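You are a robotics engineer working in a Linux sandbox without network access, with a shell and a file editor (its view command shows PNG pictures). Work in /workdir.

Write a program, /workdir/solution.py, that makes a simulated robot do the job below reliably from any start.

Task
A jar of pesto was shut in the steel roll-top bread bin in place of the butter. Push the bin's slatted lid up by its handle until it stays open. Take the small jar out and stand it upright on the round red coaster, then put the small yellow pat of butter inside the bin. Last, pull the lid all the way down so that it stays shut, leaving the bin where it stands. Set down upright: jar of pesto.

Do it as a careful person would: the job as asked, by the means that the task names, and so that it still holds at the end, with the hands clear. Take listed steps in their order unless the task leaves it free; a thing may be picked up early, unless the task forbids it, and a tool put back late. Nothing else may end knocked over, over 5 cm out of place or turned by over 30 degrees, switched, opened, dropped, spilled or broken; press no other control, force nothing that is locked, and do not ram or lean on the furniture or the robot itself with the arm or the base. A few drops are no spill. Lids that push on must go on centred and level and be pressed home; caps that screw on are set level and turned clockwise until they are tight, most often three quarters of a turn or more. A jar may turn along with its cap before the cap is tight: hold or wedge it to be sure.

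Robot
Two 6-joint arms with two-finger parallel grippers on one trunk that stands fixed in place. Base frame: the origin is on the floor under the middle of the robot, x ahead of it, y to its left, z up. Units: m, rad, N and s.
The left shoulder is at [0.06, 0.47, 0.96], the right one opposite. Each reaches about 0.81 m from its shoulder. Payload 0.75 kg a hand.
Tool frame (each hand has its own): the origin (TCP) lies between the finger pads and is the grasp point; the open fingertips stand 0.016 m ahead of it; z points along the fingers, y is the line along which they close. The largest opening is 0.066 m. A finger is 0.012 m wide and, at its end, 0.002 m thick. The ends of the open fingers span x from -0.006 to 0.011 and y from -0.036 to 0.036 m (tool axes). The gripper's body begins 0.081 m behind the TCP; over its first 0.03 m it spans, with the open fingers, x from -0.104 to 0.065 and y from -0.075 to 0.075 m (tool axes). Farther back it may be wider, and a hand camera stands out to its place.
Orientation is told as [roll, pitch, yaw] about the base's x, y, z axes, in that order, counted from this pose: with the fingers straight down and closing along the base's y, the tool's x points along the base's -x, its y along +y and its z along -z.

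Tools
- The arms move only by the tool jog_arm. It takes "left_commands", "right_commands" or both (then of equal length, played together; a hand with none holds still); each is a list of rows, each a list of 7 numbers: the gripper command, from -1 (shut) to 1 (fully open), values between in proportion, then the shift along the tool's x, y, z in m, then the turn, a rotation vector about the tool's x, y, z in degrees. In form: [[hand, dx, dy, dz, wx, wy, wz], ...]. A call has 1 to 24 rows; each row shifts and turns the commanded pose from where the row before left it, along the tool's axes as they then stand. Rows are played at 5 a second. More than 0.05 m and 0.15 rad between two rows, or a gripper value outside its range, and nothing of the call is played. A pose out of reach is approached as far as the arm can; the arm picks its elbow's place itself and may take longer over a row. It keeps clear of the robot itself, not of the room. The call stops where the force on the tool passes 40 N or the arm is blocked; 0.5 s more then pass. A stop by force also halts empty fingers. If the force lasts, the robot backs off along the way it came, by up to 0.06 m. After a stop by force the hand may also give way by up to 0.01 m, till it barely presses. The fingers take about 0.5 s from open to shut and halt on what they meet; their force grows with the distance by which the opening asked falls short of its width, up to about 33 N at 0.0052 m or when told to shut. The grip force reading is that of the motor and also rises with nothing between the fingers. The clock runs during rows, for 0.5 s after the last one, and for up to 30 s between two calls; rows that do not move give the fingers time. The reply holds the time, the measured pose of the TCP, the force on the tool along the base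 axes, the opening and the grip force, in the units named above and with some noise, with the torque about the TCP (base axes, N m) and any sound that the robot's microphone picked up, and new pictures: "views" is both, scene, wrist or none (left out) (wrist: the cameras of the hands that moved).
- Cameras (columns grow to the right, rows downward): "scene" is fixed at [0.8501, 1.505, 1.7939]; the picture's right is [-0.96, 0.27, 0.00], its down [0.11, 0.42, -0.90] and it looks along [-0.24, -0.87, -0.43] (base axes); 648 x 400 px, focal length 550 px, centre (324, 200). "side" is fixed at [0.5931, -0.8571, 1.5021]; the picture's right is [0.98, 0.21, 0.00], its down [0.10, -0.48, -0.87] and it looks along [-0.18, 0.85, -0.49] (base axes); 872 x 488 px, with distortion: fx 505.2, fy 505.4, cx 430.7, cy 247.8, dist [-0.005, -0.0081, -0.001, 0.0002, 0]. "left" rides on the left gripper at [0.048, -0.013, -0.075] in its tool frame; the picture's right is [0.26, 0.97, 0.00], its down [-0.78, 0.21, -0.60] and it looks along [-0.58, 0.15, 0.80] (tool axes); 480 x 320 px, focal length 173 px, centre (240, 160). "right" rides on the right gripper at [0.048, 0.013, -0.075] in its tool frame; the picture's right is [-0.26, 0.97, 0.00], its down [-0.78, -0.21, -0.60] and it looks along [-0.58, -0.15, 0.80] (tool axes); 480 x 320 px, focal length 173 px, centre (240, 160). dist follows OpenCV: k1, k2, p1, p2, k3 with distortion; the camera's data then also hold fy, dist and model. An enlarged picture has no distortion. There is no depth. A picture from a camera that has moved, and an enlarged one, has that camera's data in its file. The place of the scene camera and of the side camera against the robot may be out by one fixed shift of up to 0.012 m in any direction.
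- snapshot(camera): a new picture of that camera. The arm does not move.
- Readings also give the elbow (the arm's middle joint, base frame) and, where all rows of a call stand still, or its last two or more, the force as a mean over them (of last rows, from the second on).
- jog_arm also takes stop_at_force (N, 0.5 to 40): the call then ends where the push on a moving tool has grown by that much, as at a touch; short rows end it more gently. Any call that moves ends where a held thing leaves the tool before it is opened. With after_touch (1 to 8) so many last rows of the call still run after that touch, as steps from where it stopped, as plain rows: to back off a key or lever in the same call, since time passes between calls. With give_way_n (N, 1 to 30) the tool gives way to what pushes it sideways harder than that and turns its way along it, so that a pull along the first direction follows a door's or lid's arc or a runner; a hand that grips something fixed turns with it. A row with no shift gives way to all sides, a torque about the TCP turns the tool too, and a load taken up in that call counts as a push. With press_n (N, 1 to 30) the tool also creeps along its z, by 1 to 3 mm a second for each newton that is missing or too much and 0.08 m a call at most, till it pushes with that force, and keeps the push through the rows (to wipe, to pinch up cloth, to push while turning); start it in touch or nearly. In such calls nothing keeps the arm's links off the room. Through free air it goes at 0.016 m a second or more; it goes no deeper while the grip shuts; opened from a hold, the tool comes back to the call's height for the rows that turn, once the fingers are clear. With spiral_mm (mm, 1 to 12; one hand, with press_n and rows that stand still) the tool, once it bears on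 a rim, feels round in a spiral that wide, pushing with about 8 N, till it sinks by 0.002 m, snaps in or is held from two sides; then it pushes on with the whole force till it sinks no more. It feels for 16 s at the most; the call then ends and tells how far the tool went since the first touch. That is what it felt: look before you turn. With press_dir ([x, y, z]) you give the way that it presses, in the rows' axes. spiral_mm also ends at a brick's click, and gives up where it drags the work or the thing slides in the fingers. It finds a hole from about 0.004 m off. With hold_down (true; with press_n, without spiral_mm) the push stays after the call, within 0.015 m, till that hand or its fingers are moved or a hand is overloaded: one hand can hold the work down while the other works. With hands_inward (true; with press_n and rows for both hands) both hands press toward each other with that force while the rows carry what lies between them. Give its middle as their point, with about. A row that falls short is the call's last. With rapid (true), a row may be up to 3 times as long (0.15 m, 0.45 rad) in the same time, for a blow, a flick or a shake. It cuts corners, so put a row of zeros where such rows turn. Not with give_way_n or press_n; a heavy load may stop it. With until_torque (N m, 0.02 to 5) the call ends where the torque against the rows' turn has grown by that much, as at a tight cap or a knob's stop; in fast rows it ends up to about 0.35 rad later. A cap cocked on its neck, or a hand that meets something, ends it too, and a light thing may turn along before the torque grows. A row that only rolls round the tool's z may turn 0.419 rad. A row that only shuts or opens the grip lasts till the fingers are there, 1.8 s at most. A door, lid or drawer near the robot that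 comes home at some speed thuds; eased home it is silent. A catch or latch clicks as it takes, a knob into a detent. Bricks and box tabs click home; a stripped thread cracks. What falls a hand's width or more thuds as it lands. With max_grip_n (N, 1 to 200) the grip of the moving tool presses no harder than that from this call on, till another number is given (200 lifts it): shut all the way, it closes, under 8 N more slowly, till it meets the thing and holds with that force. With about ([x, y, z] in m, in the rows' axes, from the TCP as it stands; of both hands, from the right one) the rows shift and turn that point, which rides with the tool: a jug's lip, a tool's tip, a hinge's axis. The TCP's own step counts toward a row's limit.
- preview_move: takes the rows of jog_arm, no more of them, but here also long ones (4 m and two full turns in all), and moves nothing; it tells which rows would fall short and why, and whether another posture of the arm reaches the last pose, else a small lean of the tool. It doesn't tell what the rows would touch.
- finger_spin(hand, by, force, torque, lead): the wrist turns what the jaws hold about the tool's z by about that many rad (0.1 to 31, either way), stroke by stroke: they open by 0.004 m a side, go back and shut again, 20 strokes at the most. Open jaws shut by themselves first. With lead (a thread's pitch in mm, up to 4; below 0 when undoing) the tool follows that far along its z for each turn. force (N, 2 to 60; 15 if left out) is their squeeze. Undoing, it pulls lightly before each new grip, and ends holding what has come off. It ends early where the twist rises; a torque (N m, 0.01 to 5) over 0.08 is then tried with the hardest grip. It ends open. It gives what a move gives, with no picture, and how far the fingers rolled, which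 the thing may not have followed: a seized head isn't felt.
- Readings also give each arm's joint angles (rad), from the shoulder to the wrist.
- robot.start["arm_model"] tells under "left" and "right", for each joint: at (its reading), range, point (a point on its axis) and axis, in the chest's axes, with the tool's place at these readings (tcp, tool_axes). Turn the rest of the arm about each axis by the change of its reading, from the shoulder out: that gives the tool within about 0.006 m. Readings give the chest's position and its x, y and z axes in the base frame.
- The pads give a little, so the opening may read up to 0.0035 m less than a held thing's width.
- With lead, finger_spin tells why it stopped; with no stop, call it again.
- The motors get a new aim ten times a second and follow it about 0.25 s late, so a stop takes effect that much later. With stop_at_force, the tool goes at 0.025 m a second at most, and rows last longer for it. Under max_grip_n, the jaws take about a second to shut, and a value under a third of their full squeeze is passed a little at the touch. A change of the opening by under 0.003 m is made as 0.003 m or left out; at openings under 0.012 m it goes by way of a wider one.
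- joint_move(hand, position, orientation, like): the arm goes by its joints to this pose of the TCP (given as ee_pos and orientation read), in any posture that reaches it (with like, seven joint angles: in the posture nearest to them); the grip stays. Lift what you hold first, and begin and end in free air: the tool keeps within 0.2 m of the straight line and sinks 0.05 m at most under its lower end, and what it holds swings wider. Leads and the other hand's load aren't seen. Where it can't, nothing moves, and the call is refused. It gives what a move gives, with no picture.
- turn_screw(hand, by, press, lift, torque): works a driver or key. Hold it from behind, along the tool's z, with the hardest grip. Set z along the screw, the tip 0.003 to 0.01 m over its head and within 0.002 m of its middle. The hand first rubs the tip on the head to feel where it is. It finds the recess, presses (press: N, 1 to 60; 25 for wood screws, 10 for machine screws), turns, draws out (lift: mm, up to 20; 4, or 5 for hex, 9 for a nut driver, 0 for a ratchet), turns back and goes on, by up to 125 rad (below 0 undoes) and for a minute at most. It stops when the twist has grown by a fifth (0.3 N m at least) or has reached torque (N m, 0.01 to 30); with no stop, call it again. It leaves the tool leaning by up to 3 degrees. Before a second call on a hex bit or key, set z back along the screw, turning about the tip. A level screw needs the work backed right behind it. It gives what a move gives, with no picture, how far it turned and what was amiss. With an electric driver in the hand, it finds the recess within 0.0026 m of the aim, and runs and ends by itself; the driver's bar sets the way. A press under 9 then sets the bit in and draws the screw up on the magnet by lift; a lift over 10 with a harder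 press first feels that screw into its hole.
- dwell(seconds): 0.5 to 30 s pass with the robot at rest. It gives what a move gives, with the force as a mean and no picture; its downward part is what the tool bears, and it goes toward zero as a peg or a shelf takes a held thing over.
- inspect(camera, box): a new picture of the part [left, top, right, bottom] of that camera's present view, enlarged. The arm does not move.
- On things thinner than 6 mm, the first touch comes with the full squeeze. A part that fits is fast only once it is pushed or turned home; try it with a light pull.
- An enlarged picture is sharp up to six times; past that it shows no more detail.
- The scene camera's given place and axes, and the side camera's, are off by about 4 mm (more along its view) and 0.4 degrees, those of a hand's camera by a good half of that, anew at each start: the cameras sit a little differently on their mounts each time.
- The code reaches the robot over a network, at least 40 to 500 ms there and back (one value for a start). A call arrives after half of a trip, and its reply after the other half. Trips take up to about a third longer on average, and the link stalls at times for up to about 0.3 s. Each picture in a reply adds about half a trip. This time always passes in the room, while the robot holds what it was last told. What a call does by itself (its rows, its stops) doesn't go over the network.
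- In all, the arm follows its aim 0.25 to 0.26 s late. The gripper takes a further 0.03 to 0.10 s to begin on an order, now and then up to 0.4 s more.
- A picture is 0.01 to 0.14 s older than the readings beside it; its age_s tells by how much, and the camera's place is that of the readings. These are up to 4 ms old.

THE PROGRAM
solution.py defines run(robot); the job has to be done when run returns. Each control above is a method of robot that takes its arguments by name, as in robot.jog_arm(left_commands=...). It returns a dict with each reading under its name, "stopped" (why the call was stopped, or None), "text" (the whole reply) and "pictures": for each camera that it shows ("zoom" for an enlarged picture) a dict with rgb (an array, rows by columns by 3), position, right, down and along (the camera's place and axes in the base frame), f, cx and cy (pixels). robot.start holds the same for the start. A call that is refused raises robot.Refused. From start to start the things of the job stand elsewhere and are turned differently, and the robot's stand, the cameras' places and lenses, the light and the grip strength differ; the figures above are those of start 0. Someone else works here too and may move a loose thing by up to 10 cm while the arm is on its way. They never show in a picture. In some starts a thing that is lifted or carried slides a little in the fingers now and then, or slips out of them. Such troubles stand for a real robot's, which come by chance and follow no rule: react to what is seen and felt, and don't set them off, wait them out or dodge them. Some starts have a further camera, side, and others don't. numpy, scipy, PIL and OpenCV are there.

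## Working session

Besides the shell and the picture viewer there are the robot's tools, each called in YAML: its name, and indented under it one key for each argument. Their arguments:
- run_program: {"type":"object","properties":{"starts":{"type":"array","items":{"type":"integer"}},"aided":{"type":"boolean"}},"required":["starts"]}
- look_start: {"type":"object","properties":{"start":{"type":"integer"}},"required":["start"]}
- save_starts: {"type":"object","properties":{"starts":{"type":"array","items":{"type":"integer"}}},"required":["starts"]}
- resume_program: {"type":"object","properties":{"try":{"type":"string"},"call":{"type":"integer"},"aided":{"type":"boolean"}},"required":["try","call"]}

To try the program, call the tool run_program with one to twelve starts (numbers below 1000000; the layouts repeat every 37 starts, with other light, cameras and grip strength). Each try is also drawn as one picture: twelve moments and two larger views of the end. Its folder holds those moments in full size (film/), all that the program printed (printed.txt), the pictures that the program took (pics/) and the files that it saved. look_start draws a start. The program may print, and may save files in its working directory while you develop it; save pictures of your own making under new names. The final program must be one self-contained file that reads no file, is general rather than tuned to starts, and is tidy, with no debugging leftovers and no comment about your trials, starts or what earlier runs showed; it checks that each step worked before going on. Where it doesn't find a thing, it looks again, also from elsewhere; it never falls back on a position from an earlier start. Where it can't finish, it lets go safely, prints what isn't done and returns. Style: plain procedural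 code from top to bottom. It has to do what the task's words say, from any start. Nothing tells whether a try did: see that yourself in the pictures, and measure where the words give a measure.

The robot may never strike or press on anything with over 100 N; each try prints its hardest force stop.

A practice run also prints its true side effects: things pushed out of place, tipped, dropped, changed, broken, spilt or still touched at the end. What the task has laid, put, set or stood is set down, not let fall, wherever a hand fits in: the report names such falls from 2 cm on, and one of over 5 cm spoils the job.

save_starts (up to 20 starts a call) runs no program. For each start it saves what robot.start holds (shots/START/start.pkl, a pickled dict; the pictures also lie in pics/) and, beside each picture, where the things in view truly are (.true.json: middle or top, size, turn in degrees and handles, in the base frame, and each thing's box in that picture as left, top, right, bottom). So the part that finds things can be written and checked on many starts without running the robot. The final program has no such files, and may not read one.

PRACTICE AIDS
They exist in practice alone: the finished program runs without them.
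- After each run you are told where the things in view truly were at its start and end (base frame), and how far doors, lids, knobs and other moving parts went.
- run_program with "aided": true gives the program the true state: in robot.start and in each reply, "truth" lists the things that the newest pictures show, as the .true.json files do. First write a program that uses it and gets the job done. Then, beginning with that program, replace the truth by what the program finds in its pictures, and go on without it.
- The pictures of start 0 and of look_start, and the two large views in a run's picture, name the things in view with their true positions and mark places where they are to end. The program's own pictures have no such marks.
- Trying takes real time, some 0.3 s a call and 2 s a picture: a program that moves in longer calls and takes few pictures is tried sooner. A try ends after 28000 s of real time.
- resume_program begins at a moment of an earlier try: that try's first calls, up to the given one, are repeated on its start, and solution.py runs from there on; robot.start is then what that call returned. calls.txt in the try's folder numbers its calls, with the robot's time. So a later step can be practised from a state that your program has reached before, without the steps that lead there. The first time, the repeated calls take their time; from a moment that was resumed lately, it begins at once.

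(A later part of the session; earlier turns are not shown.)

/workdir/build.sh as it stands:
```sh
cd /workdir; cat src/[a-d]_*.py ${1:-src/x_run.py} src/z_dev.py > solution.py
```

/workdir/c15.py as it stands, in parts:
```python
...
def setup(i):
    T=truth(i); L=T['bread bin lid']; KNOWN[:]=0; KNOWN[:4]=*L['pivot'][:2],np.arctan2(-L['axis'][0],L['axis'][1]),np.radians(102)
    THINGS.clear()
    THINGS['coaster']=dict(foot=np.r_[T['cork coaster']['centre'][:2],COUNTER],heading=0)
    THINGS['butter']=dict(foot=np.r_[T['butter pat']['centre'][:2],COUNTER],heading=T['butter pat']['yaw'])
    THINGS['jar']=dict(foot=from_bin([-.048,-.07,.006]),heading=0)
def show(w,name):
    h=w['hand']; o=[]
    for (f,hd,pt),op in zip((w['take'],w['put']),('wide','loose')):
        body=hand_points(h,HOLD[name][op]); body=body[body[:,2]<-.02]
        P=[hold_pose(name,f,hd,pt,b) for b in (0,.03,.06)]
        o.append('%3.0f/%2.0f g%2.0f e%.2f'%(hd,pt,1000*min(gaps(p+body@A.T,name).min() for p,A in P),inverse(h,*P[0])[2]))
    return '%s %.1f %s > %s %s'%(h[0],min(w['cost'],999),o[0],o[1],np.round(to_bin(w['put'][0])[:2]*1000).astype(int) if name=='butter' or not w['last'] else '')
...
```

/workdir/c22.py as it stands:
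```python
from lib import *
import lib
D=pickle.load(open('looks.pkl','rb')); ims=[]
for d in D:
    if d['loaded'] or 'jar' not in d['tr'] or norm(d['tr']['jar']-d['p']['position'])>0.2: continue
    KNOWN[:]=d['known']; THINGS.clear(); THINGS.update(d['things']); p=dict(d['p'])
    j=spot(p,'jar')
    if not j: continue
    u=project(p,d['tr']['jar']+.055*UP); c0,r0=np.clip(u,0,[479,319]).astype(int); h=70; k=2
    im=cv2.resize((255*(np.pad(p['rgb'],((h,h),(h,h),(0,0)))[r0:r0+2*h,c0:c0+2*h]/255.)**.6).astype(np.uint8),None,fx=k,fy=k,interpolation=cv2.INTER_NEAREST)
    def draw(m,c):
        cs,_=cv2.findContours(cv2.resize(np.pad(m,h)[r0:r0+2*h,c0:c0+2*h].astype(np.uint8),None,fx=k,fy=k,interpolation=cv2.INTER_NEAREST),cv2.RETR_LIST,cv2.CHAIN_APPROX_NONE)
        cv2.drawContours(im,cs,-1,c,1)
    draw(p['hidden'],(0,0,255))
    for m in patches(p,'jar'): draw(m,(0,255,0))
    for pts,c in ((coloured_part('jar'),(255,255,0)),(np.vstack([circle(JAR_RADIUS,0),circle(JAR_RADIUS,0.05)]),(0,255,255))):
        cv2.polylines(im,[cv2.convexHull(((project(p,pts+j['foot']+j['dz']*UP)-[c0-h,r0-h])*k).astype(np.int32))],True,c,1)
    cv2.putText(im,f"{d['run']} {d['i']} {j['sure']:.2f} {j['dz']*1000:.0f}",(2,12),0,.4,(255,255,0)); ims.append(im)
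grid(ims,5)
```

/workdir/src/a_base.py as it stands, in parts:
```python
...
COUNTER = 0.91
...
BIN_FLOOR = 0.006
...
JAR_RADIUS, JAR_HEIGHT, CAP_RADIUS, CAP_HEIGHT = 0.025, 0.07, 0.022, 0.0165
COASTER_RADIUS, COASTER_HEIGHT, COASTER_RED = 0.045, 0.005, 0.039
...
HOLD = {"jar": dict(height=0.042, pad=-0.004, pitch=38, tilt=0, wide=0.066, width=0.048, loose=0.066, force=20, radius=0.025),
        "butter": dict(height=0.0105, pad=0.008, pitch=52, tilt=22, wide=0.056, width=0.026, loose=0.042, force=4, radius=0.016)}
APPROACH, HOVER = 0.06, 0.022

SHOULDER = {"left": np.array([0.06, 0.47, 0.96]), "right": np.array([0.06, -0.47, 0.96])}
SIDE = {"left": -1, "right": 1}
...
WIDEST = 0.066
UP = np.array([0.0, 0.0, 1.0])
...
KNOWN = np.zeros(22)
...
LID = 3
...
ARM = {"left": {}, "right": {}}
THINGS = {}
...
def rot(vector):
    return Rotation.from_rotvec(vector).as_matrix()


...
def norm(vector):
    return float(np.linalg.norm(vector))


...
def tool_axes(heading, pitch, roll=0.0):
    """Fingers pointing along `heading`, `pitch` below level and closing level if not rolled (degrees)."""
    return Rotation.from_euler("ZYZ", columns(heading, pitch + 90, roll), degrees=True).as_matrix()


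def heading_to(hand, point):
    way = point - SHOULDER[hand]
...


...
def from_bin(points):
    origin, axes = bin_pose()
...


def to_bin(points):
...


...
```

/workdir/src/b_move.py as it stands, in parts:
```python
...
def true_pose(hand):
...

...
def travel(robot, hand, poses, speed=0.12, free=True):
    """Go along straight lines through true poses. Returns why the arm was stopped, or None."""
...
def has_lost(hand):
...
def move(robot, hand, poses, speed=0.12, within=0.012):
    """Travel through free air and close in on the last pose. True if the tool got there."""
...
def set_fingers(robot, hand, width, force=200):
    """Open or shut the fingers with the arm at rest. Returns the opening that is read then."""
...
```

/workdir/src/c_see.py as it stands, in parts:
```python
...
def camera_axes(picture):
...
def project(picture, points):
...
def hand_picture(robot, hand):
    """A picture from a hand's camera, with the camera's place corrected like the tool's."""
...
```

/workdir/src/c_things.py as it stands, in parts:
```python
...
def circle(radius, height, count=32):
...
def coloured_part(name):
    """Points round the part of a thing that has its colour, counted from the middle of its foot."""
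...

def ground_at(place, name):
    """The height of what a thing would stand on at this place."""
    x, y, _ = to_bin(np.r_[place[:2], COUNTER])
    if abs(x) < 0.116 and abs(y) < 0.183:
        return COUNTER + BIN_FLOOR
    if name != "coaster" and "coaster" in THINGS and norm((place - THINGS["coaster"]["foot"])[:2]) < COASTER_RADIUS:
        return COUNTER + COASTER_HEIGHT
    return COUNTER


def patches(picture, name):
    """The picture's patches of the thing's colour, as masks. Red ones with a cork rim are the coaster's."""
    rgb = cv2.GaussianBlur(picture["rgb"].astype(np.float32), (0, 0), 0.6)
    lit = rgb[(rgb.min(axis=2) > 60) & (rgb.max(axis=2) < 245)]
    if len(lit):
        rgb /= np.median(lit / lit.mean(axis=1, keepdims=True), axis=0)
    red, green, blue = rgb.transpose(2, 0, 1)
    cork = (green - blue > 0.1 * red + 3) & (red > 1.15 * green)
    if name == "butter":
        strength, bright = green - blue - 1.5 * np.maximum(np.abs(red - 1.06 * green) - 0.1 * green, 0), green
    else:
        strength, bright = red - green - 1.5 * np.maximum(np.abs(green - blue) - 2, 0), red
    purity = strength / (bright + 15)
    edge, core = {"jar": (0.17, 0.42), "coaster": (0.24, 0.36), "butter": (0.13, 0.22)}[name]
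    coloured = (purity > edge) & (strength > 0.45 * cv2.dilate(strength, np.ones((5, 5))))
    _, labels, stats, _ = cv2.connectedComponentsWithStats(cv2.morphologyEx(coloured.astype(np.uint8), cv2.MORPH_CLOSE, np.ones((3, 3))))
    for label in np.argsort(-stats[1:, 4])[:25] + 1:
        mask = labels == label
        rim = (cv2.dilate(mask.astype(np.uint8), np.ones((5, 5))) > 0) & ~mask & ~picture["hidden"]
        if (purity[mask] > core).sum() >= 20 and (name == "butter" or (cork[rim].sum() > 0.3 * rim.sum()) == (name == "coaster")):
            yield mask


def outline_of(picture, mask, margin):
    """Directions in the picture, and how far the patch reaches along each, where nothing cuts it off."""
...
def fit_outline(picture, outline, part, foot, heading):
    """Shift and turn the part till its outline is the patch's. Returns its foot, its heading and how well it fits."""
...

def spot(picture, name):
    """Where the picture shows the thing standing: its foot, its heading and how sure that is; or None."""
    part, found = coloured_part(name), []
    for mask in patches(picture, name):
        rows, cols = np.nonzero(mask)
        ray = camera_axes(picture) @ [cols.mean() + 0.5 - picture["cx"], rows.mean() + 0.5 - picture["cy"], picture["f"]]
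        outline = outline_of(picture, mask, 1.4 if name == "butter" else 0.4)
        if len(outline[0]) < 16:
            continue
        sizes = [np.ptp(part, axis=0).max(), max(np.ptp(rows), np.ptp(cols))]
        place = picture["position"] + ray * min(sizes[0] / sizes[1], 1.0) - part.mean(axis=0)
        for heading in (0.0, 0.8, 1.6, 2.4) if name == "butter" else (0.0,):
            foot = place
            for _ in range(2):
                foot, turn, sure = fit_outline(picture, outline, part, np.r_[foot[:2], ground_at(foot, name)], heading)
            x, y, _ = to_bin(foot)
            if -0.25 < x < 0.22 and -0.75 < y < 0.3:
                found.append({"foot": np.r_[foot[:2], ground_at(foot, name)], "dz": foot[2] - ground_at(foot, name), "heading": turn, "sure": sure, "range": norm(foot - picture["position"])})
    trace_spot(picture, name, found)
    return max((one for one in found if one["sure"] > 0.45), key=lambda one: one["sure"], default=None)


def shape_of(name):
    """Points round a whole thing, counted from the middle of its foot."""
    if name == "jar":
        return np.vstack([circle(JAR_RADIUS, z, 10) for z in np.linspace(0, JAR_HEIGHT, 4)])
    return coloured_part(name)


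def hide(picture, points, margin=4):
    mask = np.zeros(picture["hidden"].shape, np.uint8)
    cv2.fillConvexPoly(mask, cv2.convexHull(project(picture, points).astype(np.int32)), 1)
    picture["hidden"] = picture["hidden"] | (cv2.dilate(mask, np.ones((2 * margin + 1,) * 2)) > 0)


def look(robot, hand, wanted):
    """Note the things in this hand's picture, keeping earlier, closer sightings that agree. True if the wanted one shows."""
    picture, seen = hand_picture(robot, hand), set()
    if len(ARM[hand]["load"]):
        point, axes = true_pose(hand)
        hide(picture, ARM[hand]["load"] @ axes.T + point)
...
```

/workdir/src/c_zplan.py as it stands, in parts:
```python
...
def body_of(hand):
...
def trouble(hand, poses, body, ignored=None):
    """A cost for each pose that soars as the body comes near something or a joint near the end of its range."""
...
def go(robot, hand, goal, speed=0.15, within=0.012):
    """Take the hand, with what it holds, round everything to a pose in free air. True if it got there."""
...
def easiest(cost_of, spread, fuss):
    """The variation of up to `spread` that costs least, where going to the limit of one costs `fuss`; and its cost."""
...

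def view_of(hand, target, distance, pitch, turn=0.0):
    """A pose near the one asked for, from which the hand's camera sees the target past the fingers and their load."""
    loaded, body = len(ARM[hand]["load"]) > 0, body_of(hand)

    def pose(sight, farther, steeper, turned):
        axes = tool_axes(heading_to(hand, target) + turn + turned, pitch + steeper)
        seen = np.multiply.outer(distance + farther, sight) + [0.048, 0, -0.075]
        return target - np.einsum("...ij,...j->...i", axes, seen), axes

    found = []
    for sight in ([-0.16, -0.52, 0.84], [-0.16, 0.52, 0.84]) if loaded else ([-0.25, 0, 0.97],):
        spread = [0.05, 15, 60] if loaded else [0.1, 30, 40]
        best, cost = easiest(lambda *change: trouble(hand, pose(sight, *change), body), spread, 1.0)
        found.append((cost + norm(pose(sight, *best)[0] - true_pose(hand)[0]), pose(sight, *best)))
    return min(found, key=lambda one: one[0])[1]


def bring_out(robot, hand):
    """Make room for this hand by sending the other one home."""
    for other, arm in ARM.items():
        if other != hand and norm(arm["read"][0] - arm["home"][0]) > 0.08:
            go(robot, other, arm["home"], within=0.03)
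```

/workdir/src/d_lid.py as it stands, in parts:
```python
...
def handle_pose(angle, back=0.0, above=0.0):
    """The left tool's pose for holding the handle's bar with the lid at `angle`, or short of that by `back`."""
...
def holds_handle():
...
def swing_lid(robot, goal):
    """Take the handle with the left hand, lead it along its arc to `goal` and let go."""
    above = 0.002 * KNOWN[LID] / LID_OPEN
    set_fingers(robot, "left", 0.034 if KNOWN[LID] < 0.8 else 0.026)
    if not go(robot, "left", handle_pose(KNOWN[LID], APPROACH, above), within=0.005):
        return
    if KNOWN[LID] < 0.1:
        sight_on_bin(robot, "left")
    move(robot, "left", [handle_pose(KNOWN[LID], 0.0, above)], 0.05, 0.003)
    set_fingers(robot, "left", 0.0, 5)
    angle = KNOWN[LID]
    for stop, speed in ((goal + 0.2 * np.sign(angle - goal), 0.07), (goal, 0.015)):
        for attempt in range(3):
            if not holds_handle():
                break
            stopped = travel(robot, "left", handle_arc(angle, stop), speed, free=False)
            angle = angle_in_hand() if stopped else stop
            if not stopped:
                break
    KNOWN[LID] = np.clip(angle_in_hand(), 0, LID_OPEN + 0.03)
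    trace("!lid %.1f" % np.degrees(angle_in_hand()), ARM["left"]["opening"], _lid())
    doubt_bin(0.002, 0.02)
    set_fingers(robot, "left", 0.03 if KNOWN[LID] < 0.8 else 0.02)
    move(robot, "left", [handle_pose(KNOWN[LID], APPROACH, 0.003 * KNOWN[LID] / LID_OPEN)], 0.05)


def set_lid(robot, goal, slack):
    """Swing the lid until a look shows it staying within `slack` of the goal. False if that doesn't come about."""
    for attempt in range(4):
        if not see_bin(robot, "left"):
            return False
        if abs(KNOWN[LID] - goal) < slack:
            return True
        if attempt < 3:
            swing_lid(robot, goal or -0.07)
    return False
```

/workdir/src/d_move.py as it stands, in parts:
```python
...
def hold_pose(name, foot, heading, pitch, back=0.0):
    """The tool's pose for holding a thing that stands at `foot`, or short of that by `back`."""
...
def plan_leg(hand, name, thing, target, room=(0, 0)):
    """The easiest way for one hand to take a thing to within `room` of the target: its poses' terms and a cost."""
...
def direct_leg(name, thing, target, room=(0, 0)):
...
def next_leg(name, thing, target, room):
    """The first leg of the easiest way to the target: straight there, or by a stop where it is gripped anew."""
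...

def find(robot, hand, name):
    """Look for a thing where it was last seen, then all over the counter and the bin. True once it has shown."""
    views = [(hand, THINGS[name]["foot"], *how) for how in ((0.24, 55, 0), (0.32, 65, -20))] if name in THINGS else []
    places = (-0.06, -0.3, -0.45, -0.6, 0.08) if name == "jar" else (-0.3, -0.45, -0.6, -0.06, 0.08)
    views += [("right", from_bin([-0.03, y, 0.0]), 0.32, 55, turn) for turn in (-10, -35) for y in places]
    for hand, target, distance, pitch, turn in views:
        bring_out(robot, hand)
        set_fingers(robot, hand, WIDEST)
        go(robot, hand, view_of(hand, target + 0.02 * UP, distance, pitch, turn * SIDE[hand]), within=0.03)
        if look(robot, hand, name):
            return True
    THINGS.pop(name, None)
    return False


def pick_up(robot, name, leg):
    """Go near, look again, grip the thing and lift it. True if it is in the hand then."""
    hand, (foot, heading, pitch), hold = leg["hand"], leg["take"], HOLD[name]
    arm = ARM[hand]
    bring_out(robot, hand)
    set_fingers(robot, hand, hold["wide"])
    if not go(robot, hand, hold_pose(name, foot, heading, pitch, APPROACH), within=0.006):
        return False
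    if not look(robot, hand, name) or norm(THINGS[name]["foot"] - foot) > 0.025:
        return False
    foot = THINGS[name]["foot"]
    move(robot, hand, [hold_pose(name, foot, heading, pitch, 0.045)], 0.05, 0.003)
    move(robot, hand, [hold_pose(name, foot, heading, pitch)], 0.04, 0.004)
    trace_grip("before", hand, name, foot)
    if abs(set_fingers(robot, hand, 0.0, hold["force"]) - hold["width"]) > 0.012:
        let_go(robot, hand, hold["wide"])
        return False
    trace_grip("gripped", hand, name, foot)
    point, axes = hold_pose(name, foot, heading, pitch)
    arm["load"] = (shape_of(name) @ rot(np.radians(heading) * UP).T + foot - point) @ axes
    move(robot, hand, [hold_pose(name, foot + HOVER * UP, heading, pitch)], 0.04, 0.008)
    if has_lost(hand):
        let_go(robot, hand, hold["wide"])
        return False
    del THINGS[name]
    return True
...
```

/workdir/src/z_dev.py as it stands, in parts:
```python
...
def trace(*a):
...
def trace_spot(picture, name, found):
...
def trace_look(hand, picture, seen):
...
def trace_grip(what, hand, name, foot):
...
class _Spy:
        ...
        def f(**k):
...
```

```bash
cd /workdir && cp -r src old/src3 && python - <<'EOF'
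p='src/c_things.py'; s=open(p).read()
a=s.index('def spot('); 
s=s[:a]+'''def spot(picture, name):
    """Where the picture shows the thing standing: its foot, its heading and how sure that is; or None."""
    part, least, found = coloured_part(name), 0.3 if name == "coaster" else 0.45, []
    for mask in patches(picture, name):
        rows, cols = np.nonzero(mask)
        ray = camera_axes(picture) @ [cols.mean() + 0.5 - picture["cx"], rows.mean() + 0.5 - picture["cy"], picture["f"]]
        outline = outline_of(picture, mask, 1.4 if name == "butter" else 0.4)
        if len(outline[0]) < 36 * least:
            continue
        sizes = [np.ptp(part, axis=0).max(), max(np.ptp(rows), np.ptp(cols))]
        place = picture["position"] + ray * min(sizes[0] / sizes[1], 1.0) - part.mean(axis=0)
        for heading in (0.0, 0.8, 1.6, 2.4) if name == "butter" else (0.0,):
            foot = place
            for _ in range(2):
                foot, turn, sure = fit_outline(picture, outline, part, on_ground(foot, name), heading)
            (x, y, _), distance = to_bin(foot), norm(foot - picture["position"])
            if -0.25 < x < 0.22 and -0.75 < y < 0.3 and distance < 0.5:
                found.append({"foot": on_ground(foot, name), "dz": (foot - on_ground(foot, name))[2], "heading": turn, "sure": sure, "range": distance})
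    trace_spot(picture, name, found)
    return max((one for one in found if one["sure"] > least), key=lambda one: one["sure"], default=None)


def shape_of(name):
    """Points round a whole thing, counted from the middle of its foot."""
    if name == "jar":
        return np.vstack([circle(JAR_RADIUS, z, 10) for z in np.linspace(0, JAR_HEIGHT, 4)])
    return coloured_part(name)


def hide(picture, points):
    mask = np.zeros(picture["hidden"].shape, np.uint8)
    cv2.fillConvexPoly(mask, cv2.convexHull(project(picture, points).astype(np.int32)), 1)
    picture["hidden"] = picture["hidden"] | (cv2.dilate(mask, np.ones((3, 3))) > 0)


def look(robot, hand, wanted):
    """The things in this hand's picture. Each is noted, unless it isn't wanted and a closer sighting agrees with it."""
    picture, seen = hand_picture(robot, hand), {}
    for name in ("jar", "butter", "coaster"):
        new, old = spot(picture, name), THINGS.get(name)
        if new is None:
            continue
        seen[name] = new
        if name == wanted or old is None or new["range"] < old["range"] or norm(new["foot"] - old["foot"]) > 0.1 * new["range"]:
            THINGS[name] = new
        if name == "jar":
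            hide(picture, shape_of(name) + new["foot"])
    trace_look(hand, picture, seen)
    return seen
'''
a=s.index('def ground_at('); b=s.index('def patches(')
s=s[:a]+'''def on_ground(place, name):
    """The point under this place at the height of what a thing would stand on there."""
    foot = np.r_[place[:2], COUNTER]
    x, y, _ = to_bin(foot)
    if abs(x) < 0.116 and abs(y) < 0.183:
        return foot + BIN_FLOOR * UP
    if name != "coaster" and "coaster" in THINGS and norm(foot - THINGS["coaster"]["foot"]) < COASTER_RADIUS:
        return foot + COASTER_HEIGHT * UP
    return foot


'''+s[b:]
open(p,'w').write(s)

p='src/c_zplan.py'; s=open(p).read()
a=s.index('def view_of('); b=s.index('def bring_out(')
s=s[:a]+'''def view_of(hand, target, distance, pitch, turn):
    """A pose near the one asked for, from which the hand's camera sees the target between the open fingers."""
    body = body_of(hand)

    def pose(farther, steeper, turned):
        axes = tool_axes(heading_to(hand, target) + turn + turned, pitch + steeper)
        seen = np.multiply.outer(distance + farther, [-0.25, 0, 0.97]) + [0.048, 0, -0.075]
        return target - np.einsum("...ij,...j->...i", axes, seen), axes

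    return pose(*easiest(lambda *change: trouble(hand, pose(*change), body), [0.1, 30, 40], 1.0)[0])


'''+s[b:]
open(p,'w').write(s)

p='src/d_move.py'; s=open(p).read()
a=s.index('def find(')
s=s[:a]+'''def find(robot, hand, name):
    """Look for a thing where it was last seen, then all over. Returns all that its picture shows, or nothing."""
    views = [(hand, THINGS[name]["foot"], *how) for how in ((0.24, 55, 0), (0.32, 65, -20))] if name in THINGS else []
    places = (-0.06, -0.3, -0.45, -0.6, 0.08) if name == "jar" else (-0.3, -0.45, -0.6, -0.06, 0.08)
    views += [("right", from_bin([-0.03, y, 0.0]), 0.32, 55, turn) for turn in (-10, -35) for y in places]
    for hand, target, distance, pitch, turn in views:
        bring_out(robot, hand)
        set_fingers(robot, hand, WIDEST)
        go(robot, hand, view_of(hand, target + 0.02 * UP, distance, pitch, turn * SIDE[hand]), within=0.03)
        seen = look(robot, hand, name)
        if name in seen:
            return seen
    return {}


def let_go(robot, hand, width):
    """Open the fingers and draw them straight back."""
    ARM[hand]["load"] = np.zeros((0, 3))
    set_fingers(robot, hand, width)
    point, axes = true_pose(hand)
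    move(robot, hand, [(point - APPROACH * axes[:, 2] + 0.004 * UP, axes)], 0.05)


def line_up(robot, hand, name, planned, heading, pitch):
    """Stand the open hand before the thing, as a close look shows it. False if it isn't about where it was planned for."""
    foot = planned
    for attempt in range(3):
        if not go(robot, hand, hold_pose(name, foot, heading, pitch, APPROACH), within=0.006):
            return False
        if name not in look(robot, hand, name) or norm(THINGS[name]["foot"] - planned) > 0.025:
            return False
        shift, foot = norm(THINGS[name]["foot"] - foot), THINGS[name]["foot"]
        if shift < 0.009:
            break
    return move(robot, hand, [hold_pose(name, foot, heading, pitch, 0.045)], 0.05, 0.003)


def pick_up(robot, hand, name, planned, heading, pitch):
    """Grip the thing and lift it. True if it is in the hand then."""
    hold = HOLD[name]
    bring_out(robot, hand)
    set_fingers(robot, hand, hold["wide"])
    if not line_up(robot, hand, name, planned, heading, pitch):
        return False
    foot = THINGS[name]["foot"]
    point, axes = hold_pose(name, foot, heading, pitch)
    travel(robot, hand, [(point, axes)], 0.04, free=False)
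    trace_grip("before", hand, name, foot)
    if set_fingers(robot, hand, 0.0, hold["force"]) > hold["width"] + 0.008:
        travel(robot, hand, [(point + 0.004 * UP, axes)], 0.005, free=False)
    trace_grip("gripped", hand, name, foot)
    if abs(ARM[hand]["opening"] - hold["width"]) < 0.012:
        ARM[hand]["load"] = (shape_of(name) @ rot(np.radians(heading) * UP).T + foot - point) @ axes
        if move(robot, hand, [(point + HOVER * UP, axes)], 0.04, 0.008):
            return True
    let_go(robot, hand, hold["wide"])
    return False


def put_down(robot, hand, name, heading, pitch):
    """Lower the held thing till it bears on what is under it, and let go."""
    foot = on_ground(true_pose(hand)[0] + HOLD[name]["pad"] * tool_axes(heading, pitch)[:, 2], name)
    if not has_lost(hand):
        travel(robot, hand, [hold_pose(name, foot - 0.004 * UP, heading, pitch)], 0.025, free=False)
    trace_grip("down", hand, name, foot)
    THINGS[name] = {"foot": foot, "heading": heading, "range": 1.0}
    let_go(robot, hand, HOLD[name]["loose"])


def carry(robot, name, leg):
    """Pick a thing up and put it down as planned, or else back where it came from."""
    hand = leg["hand"]
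    trace("!leg", name, hand, "%.1f" % leg["cost"], np.round(leg["take"][1:]), np.round(leg["put"][1:]), np.round(to_bin(leg["put"][0])[:2], 3))
    if not pick_up(robot, hand, name, *leg["take"]):
        trace("!no pick")
        return
    del THINGS[name]
    for foot, heading, pitch in (leg["put"], leg["take"]):
        if go(robot, hand, hold_pose(name, foot + HOVER * UP, heading, pitch), 0.1, 0.004) or has_lost(hand):
            break
    if has_lost(hand): trace("!lost")
    put_down(robot, hand, name, heading, pitch)


def goal_of(name):
    """Where a thing is to stand, and how much room there is round that spot."""
    if name == "jar":
        return THINGS["coaster"]["foot"] + COASTER_HEIGHT * UP, (0.003, 0.003)
    return from_bin([-0.05, -0.06, BIN_FLOOR]), (0.03, 0.07)


def is_in_place(name, seen):
    if name == "jar":
        return norm((seen["jar"]["foot"] - seen.get("coaster", THINGS["coaster"])["foot"])[:2]) < 0.017
    x, y, _ = to_bin(seen["butter"]["foot"])
    return -0.087 < x < 0.1 and abs(y) < 0.18


def make_way(robot):
    """Move the butter aside if the jar, once on the coaster, would keep the hand from it."""
    for attempt in range(3):
        jar, THINGS["jar"] = THINGS["jar"], {"foot": goal_of("jar")[0]}
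        aside = {"foot": np.r_[KNOWN[0] - 0.03, THINGS["coaster"]["foot"][1] - 0.18, COUNTER], "heading": 0.0}
        now, then = (direct_leg("butter", thing, aside["foot"])["cost"] for thing in (THINGS["butter"], aside))
        THINGS["jar"] = jar
        leg = direct_leg("butter", THINGS["butter"], aside["foot"])
        trace("clear", now, then, leg["cost"])
        if now < max(then, leg["cost"]) + 2 or leg["cost"] > WORST:
            return
        carry(robot, "butter", leg)
        find(robot, leg["hand"], "butter")


def bring(robot, name):
    """Carry a thing to its place, leg by leg, until a look shows it there. False if that doesn't come about."""
    hand = "right"
    for attempt in range(9):
        seen = find(robot, hand, name)
        if not seen or is_in_place(name, seen):
            return bool(seen)
        if name == "jar" and not is_in_place("butter", THINGS):
            make_way(robot)
        leg = next_leg(name, THINGS[name], *goal_of(name))
        if name == "jar" and leg["last"]:
            find(robot, leg["hand"], "coaster")
            leg = plan_leg(leg["hand"], name, THINGS[name], *goal_of(name))
        hand = leg["hand"]
        if leg["cost"] < WORST:
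            carry(robot, name, leg)
    return False


'''
open(p,'w').write(s)

p='src/a_base.py'; s=open(p).read()
s=s.replace('height=0.0105, pad=0.008','height=0.015, pad=0.008').replace('APPROACH, HOVER = 0.06, 0.022\n','APPROACH, HOVER = 0.06, 0.022\nWORST = 8\n')
open(p,'w').write(s)

p='src/d_lid.py'; s=open(p).read()
s=s.replace('''            if not stopped:
                break
    KNOWN[LID] = np.clip''','''            if not stopped:
                break
    if goal == 0 and holds_handle():
        point, axes = handle_pose(0.0)
        travel(robot, "left", [(point - 0.009 * UP, axes)], 0.01, free=False)
    KNOWN[LID] = np.clip''').replace("goal or -0.07","goal")
open(p,'w').write(s)
EOF
cat c15.py
```

```text
from lib import *
from truth import *
import time
def setup(i):
    T=truth(i); L=T['bread bin lid']; KNOWN[:]=0; KNOWN[:4]=*L['pivot'][:2],np.arctan2(-L['axis'][0],L['axis'][1]),np.radians(102)
    THINGS.clear()
    THINGS['coaster']=dict(foot=np.r_[T['cork coaster']['centre'][:2],COUNTER],heading=0)
    THINGS['butter']=dict(foot=np.r_[T['butter pat']['centre'][:2],COUNTER],heading=T['butter pat']['yaw'])
    THINGS['jar']=dict(foot=from_bin([-.048,-.07,.006]),heading=0)
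def show(w,name):
    h=w['hand']; o=[]
    for (f,hd,pt),op in zip((w['take'],w['put']),('wide','loose')):
        body=hand_points(h,HOLD[name][op]); body=body[body[:,2]<-.02]
        P=[hold_pose(name,f,hd,pt,b) for b in (0,.03,.06)]
        o.append('%3.0f/%2.0f g%2.0f e%.2f'%(hd,pt,1000*min(gaps(p+body@A.T,name).min() for p,A in P),inverse(h,*P[0])[2]))
    return '%s %.1f %s > %s %s'%(h[0],min(w['cost'],999),o[0],o[1],np.round(to_bin(w['put'][0])[:2]*1000).astype(int) if name=='butter' or not w['last'] else '')
def carry(robot,name,leg):
    out.append(show(leg,name)); THINGS[name]=dict(foot=leg['put'][0],heading=leg['put'][1])
if __name__=='__main__':
  for i in map(int,sys.argv[1:]):
    setup(i); t=time.time(); out=[]
    clear_butter(None)
    for n in('jar','butter'):
        out.append('|')
        for k in range(3):
            if is_in_place(n): break
            carry(None,n,next_leg(n,THINGS[n],*goal_of(n)))
    print('%2d'%i,*out,'%.1fs'%(time.time()-t))
```

```bash
cd /workdir && python - <<'EOF'
s=open('c15.py').read()
a=s.index('def carry(')
s=s[:a]+'''import lib
def carry(robot,name,leg):
    out.append(show(leg,name)); THINGS[name]=dict(foot=leg['put'][0],heading=leg['put'][1]); costs.append(leg['cost'])
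lib.carry=carry; lib.find=lambda *a:THINGS
def job():
    for n in('jar','butter'):
        out.append('|')
        for k in range(4):
            if is_in_place(n,THINGS): break
            if n=='jar' and not is_in_place('butter',THINGS): make_way(None)
            leg=next_leg(n,THINGS[n],*goal_of(n)); carry(None,n,leg)
            if leg['cost']>WORST: return
def free(name,f):
    x,y,_=to_bin(f); r={'jar':.026,'butter':.02,'coaster':.046}[name]
    if name=='jar': ok=-.116+r*.5<x<.11-r and abs(y)<.18-r
    else: ok=y<-.187-r and f[0]>min(from_bin([[-.129,-.186,0],[-.129,.186,0]])[:,0])+r and x<.17-r
    return ok and all(norm((f-o['foot'])[:2])>r+{'jar':.026,'butter':.02,'coaster':.046}[k] for k,o in THINGS.items() if k!=name)
if __name__=='__main__':
  moved=sys.argv[1]; rng=np.random.default_rng(int(sys.argv[2]))
  for i in map(int,sys.argv[3:]):
    setup(i); t=time.time(); out=[]; costs=[]
    if moved in THINGS:
        for k in range(1000):
            a=rng.uniform(0,6.283); f=THINGS[moved]['foot']+rng.uniform(.05,.1)*np.array([np.cos(a),np.sin(a),0])
            if free(moved,f): THINGS[moved]['foot']=f; break
        out+=[moved,np.round(to_bin(THINGS[moved]['foot'])[:2]*1000).astype(int)]
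    job()
    print('%2d'%i,'BAD' if max(costs)>WORST else 'ok ',*out,'%.1fs'%(time.time()-t),flush=True)
'''
open('c15.py','w').write(s)
EOF
sh build.sh && (for m in none jar butter coaster; do OMP_NUM_THREADS=1 python c15.py $m 1 $(seq 0 36) > plan_$m.txt 2>&1; done) > /dev/null 2>&1 &
sleep 45; cat /workdir/plan_none.txt
```

```text
 0 ok  | r 0.4  16/28 g15 e0.90 >  -7/28 g25 e1.14  | r 0.4  23/49 g30 e1.22 >  11/39 g19 e0.99 [-65 -98] 1.3s
 1 ok  | l 1.1 -10/24 g20 e1.64 > -19/24 g13 e0.81  | r 1.5  33/47 g29 e1.43 >  28/30 g15 e0.87 [ -96 -100] l 0.1 -62/51 g31 e1.49 > -24/52 g20 e1.47 [-56 -61] 4.3s
 2 ok  | l 1.1 -14/39 g32 e1.31 > -16/39 g43 e1.44 [-87 -80] r 0.3  25/28 g21 e0.93 >   2/28 g25 e1.29  | r 0.8  65/46 g28 e1.61 >  18/34 g16 e0.87 [-72 -97] 5.5s
 3 ok  | l 2.3   1/24 g19 e1.52 > -40/24 g14 e0.70  | r 1.5 -17/43 g24 e1.05 >  28/28 g15 e0.90 [ -96 -100] l 0.1 -62/50 g31 e1.50 > -20/50 g24 e1.49 [-56 -60] 7.5s
 4 ok  | r 0.1  11/38 g24 e1.22 >  49/38 g26 e1.30  | r 0.1  25/57 g35 e1.77 >  27/51 g21 e1.13 [-55 -49] 1.3s
 5 ok  | l 1.1 -14/39 g32 e1.31 > -16/39 g43 e1.44 [-87 -80] r 0.3  25/28 g20 e0.94 >   8/28 g42 e1.78  | r 1.1  17/46 g28 e1.64 >  18/33 g14 e0.85 [-69 -95] 4.7s
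 6 ok  | r 0.2   8/37 g24 e1.35 >  45/37 g30 e2.08  | r 0.2  46/52 g32 e2.16 >  42/53 g21 e1.27 [-62 -37] 1.2s
 7 ok  | r 0.1  12/38 g22 e1.22 >  45/38 g40 e1.40  | r 0.2  -3/58 g36 e1.92 >  21/52 g21 e1.14 [-59 -61] 1.2s
 8 ok  | l 1.3 -15/41 g32 e1.44 > -17/41 g44 e1.57 [-87 -80] r 0.5  18/29 g17 e0.88 >  61/29 g26 e1.24  | r 1.0  43/42 g23 e2.08 >  12/36 g15 e0.87 [-76 -98] 6.2s
 9 ok  | r 0.8  21/26 g11 e0.84 >  68/26 g22 e1.69  | r 0.8  -2/49 g30 e2.04 >  15/39 g18 e0.93 [-69 -98] 1.3s
10 ok  | r 0.1  10/37 g25 e1.22 >  54/37 g35 e1.64  | r 0.1  58/51 g31 e2.08 >  32/50 g23 e1.15 [-56 -43] 1.3s
11 ok  | l 1.1 -11/26 g23 e1.80 >  -3/26 g11 e0.86  | r 1.2  52/49 g30 e2.05 >  22/33 g17 e0.83 [-78 -98] 1.3s
12 ok  | r 0.5  23/28 g13 e0.87 >   5/28 g24 e1.59  | r 0.4  -5/46 g28 e1.84 >  36/39 g18 e0.90 [-65 -51] 1.2s
13 ok  | r 0.1  14/38 g27 e1.42 >  56/38 g41 e2.00  | r 0.2  57/51 g31 e1.24 >  36/53 g23 e1.34 [-62 -47] 1.3s
14 ok  | r 0.8  19/26 g12 e0.84 >  -4/26 g22 e1.55  | r 0.6  35/42 g23 e1.60 >  14/39 g19 e0.96 [-71 -99] 1.2s
15 ok  | r 0.1  15/38 g24 e1.29 >  48/38 g40 e1.39  | r 0.1 -12/48 g29 e2.05 >  20/46 g27 e1.25 [-52 -59] 1.3s
16 ok  | r 0.1  13/40 g23 e1.21 >  58/40 g25 e1.84  | r 0.2  45/48 g29 e2.12 >  28/51 g23 e1.14 [-57 -48] 1.3s
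```

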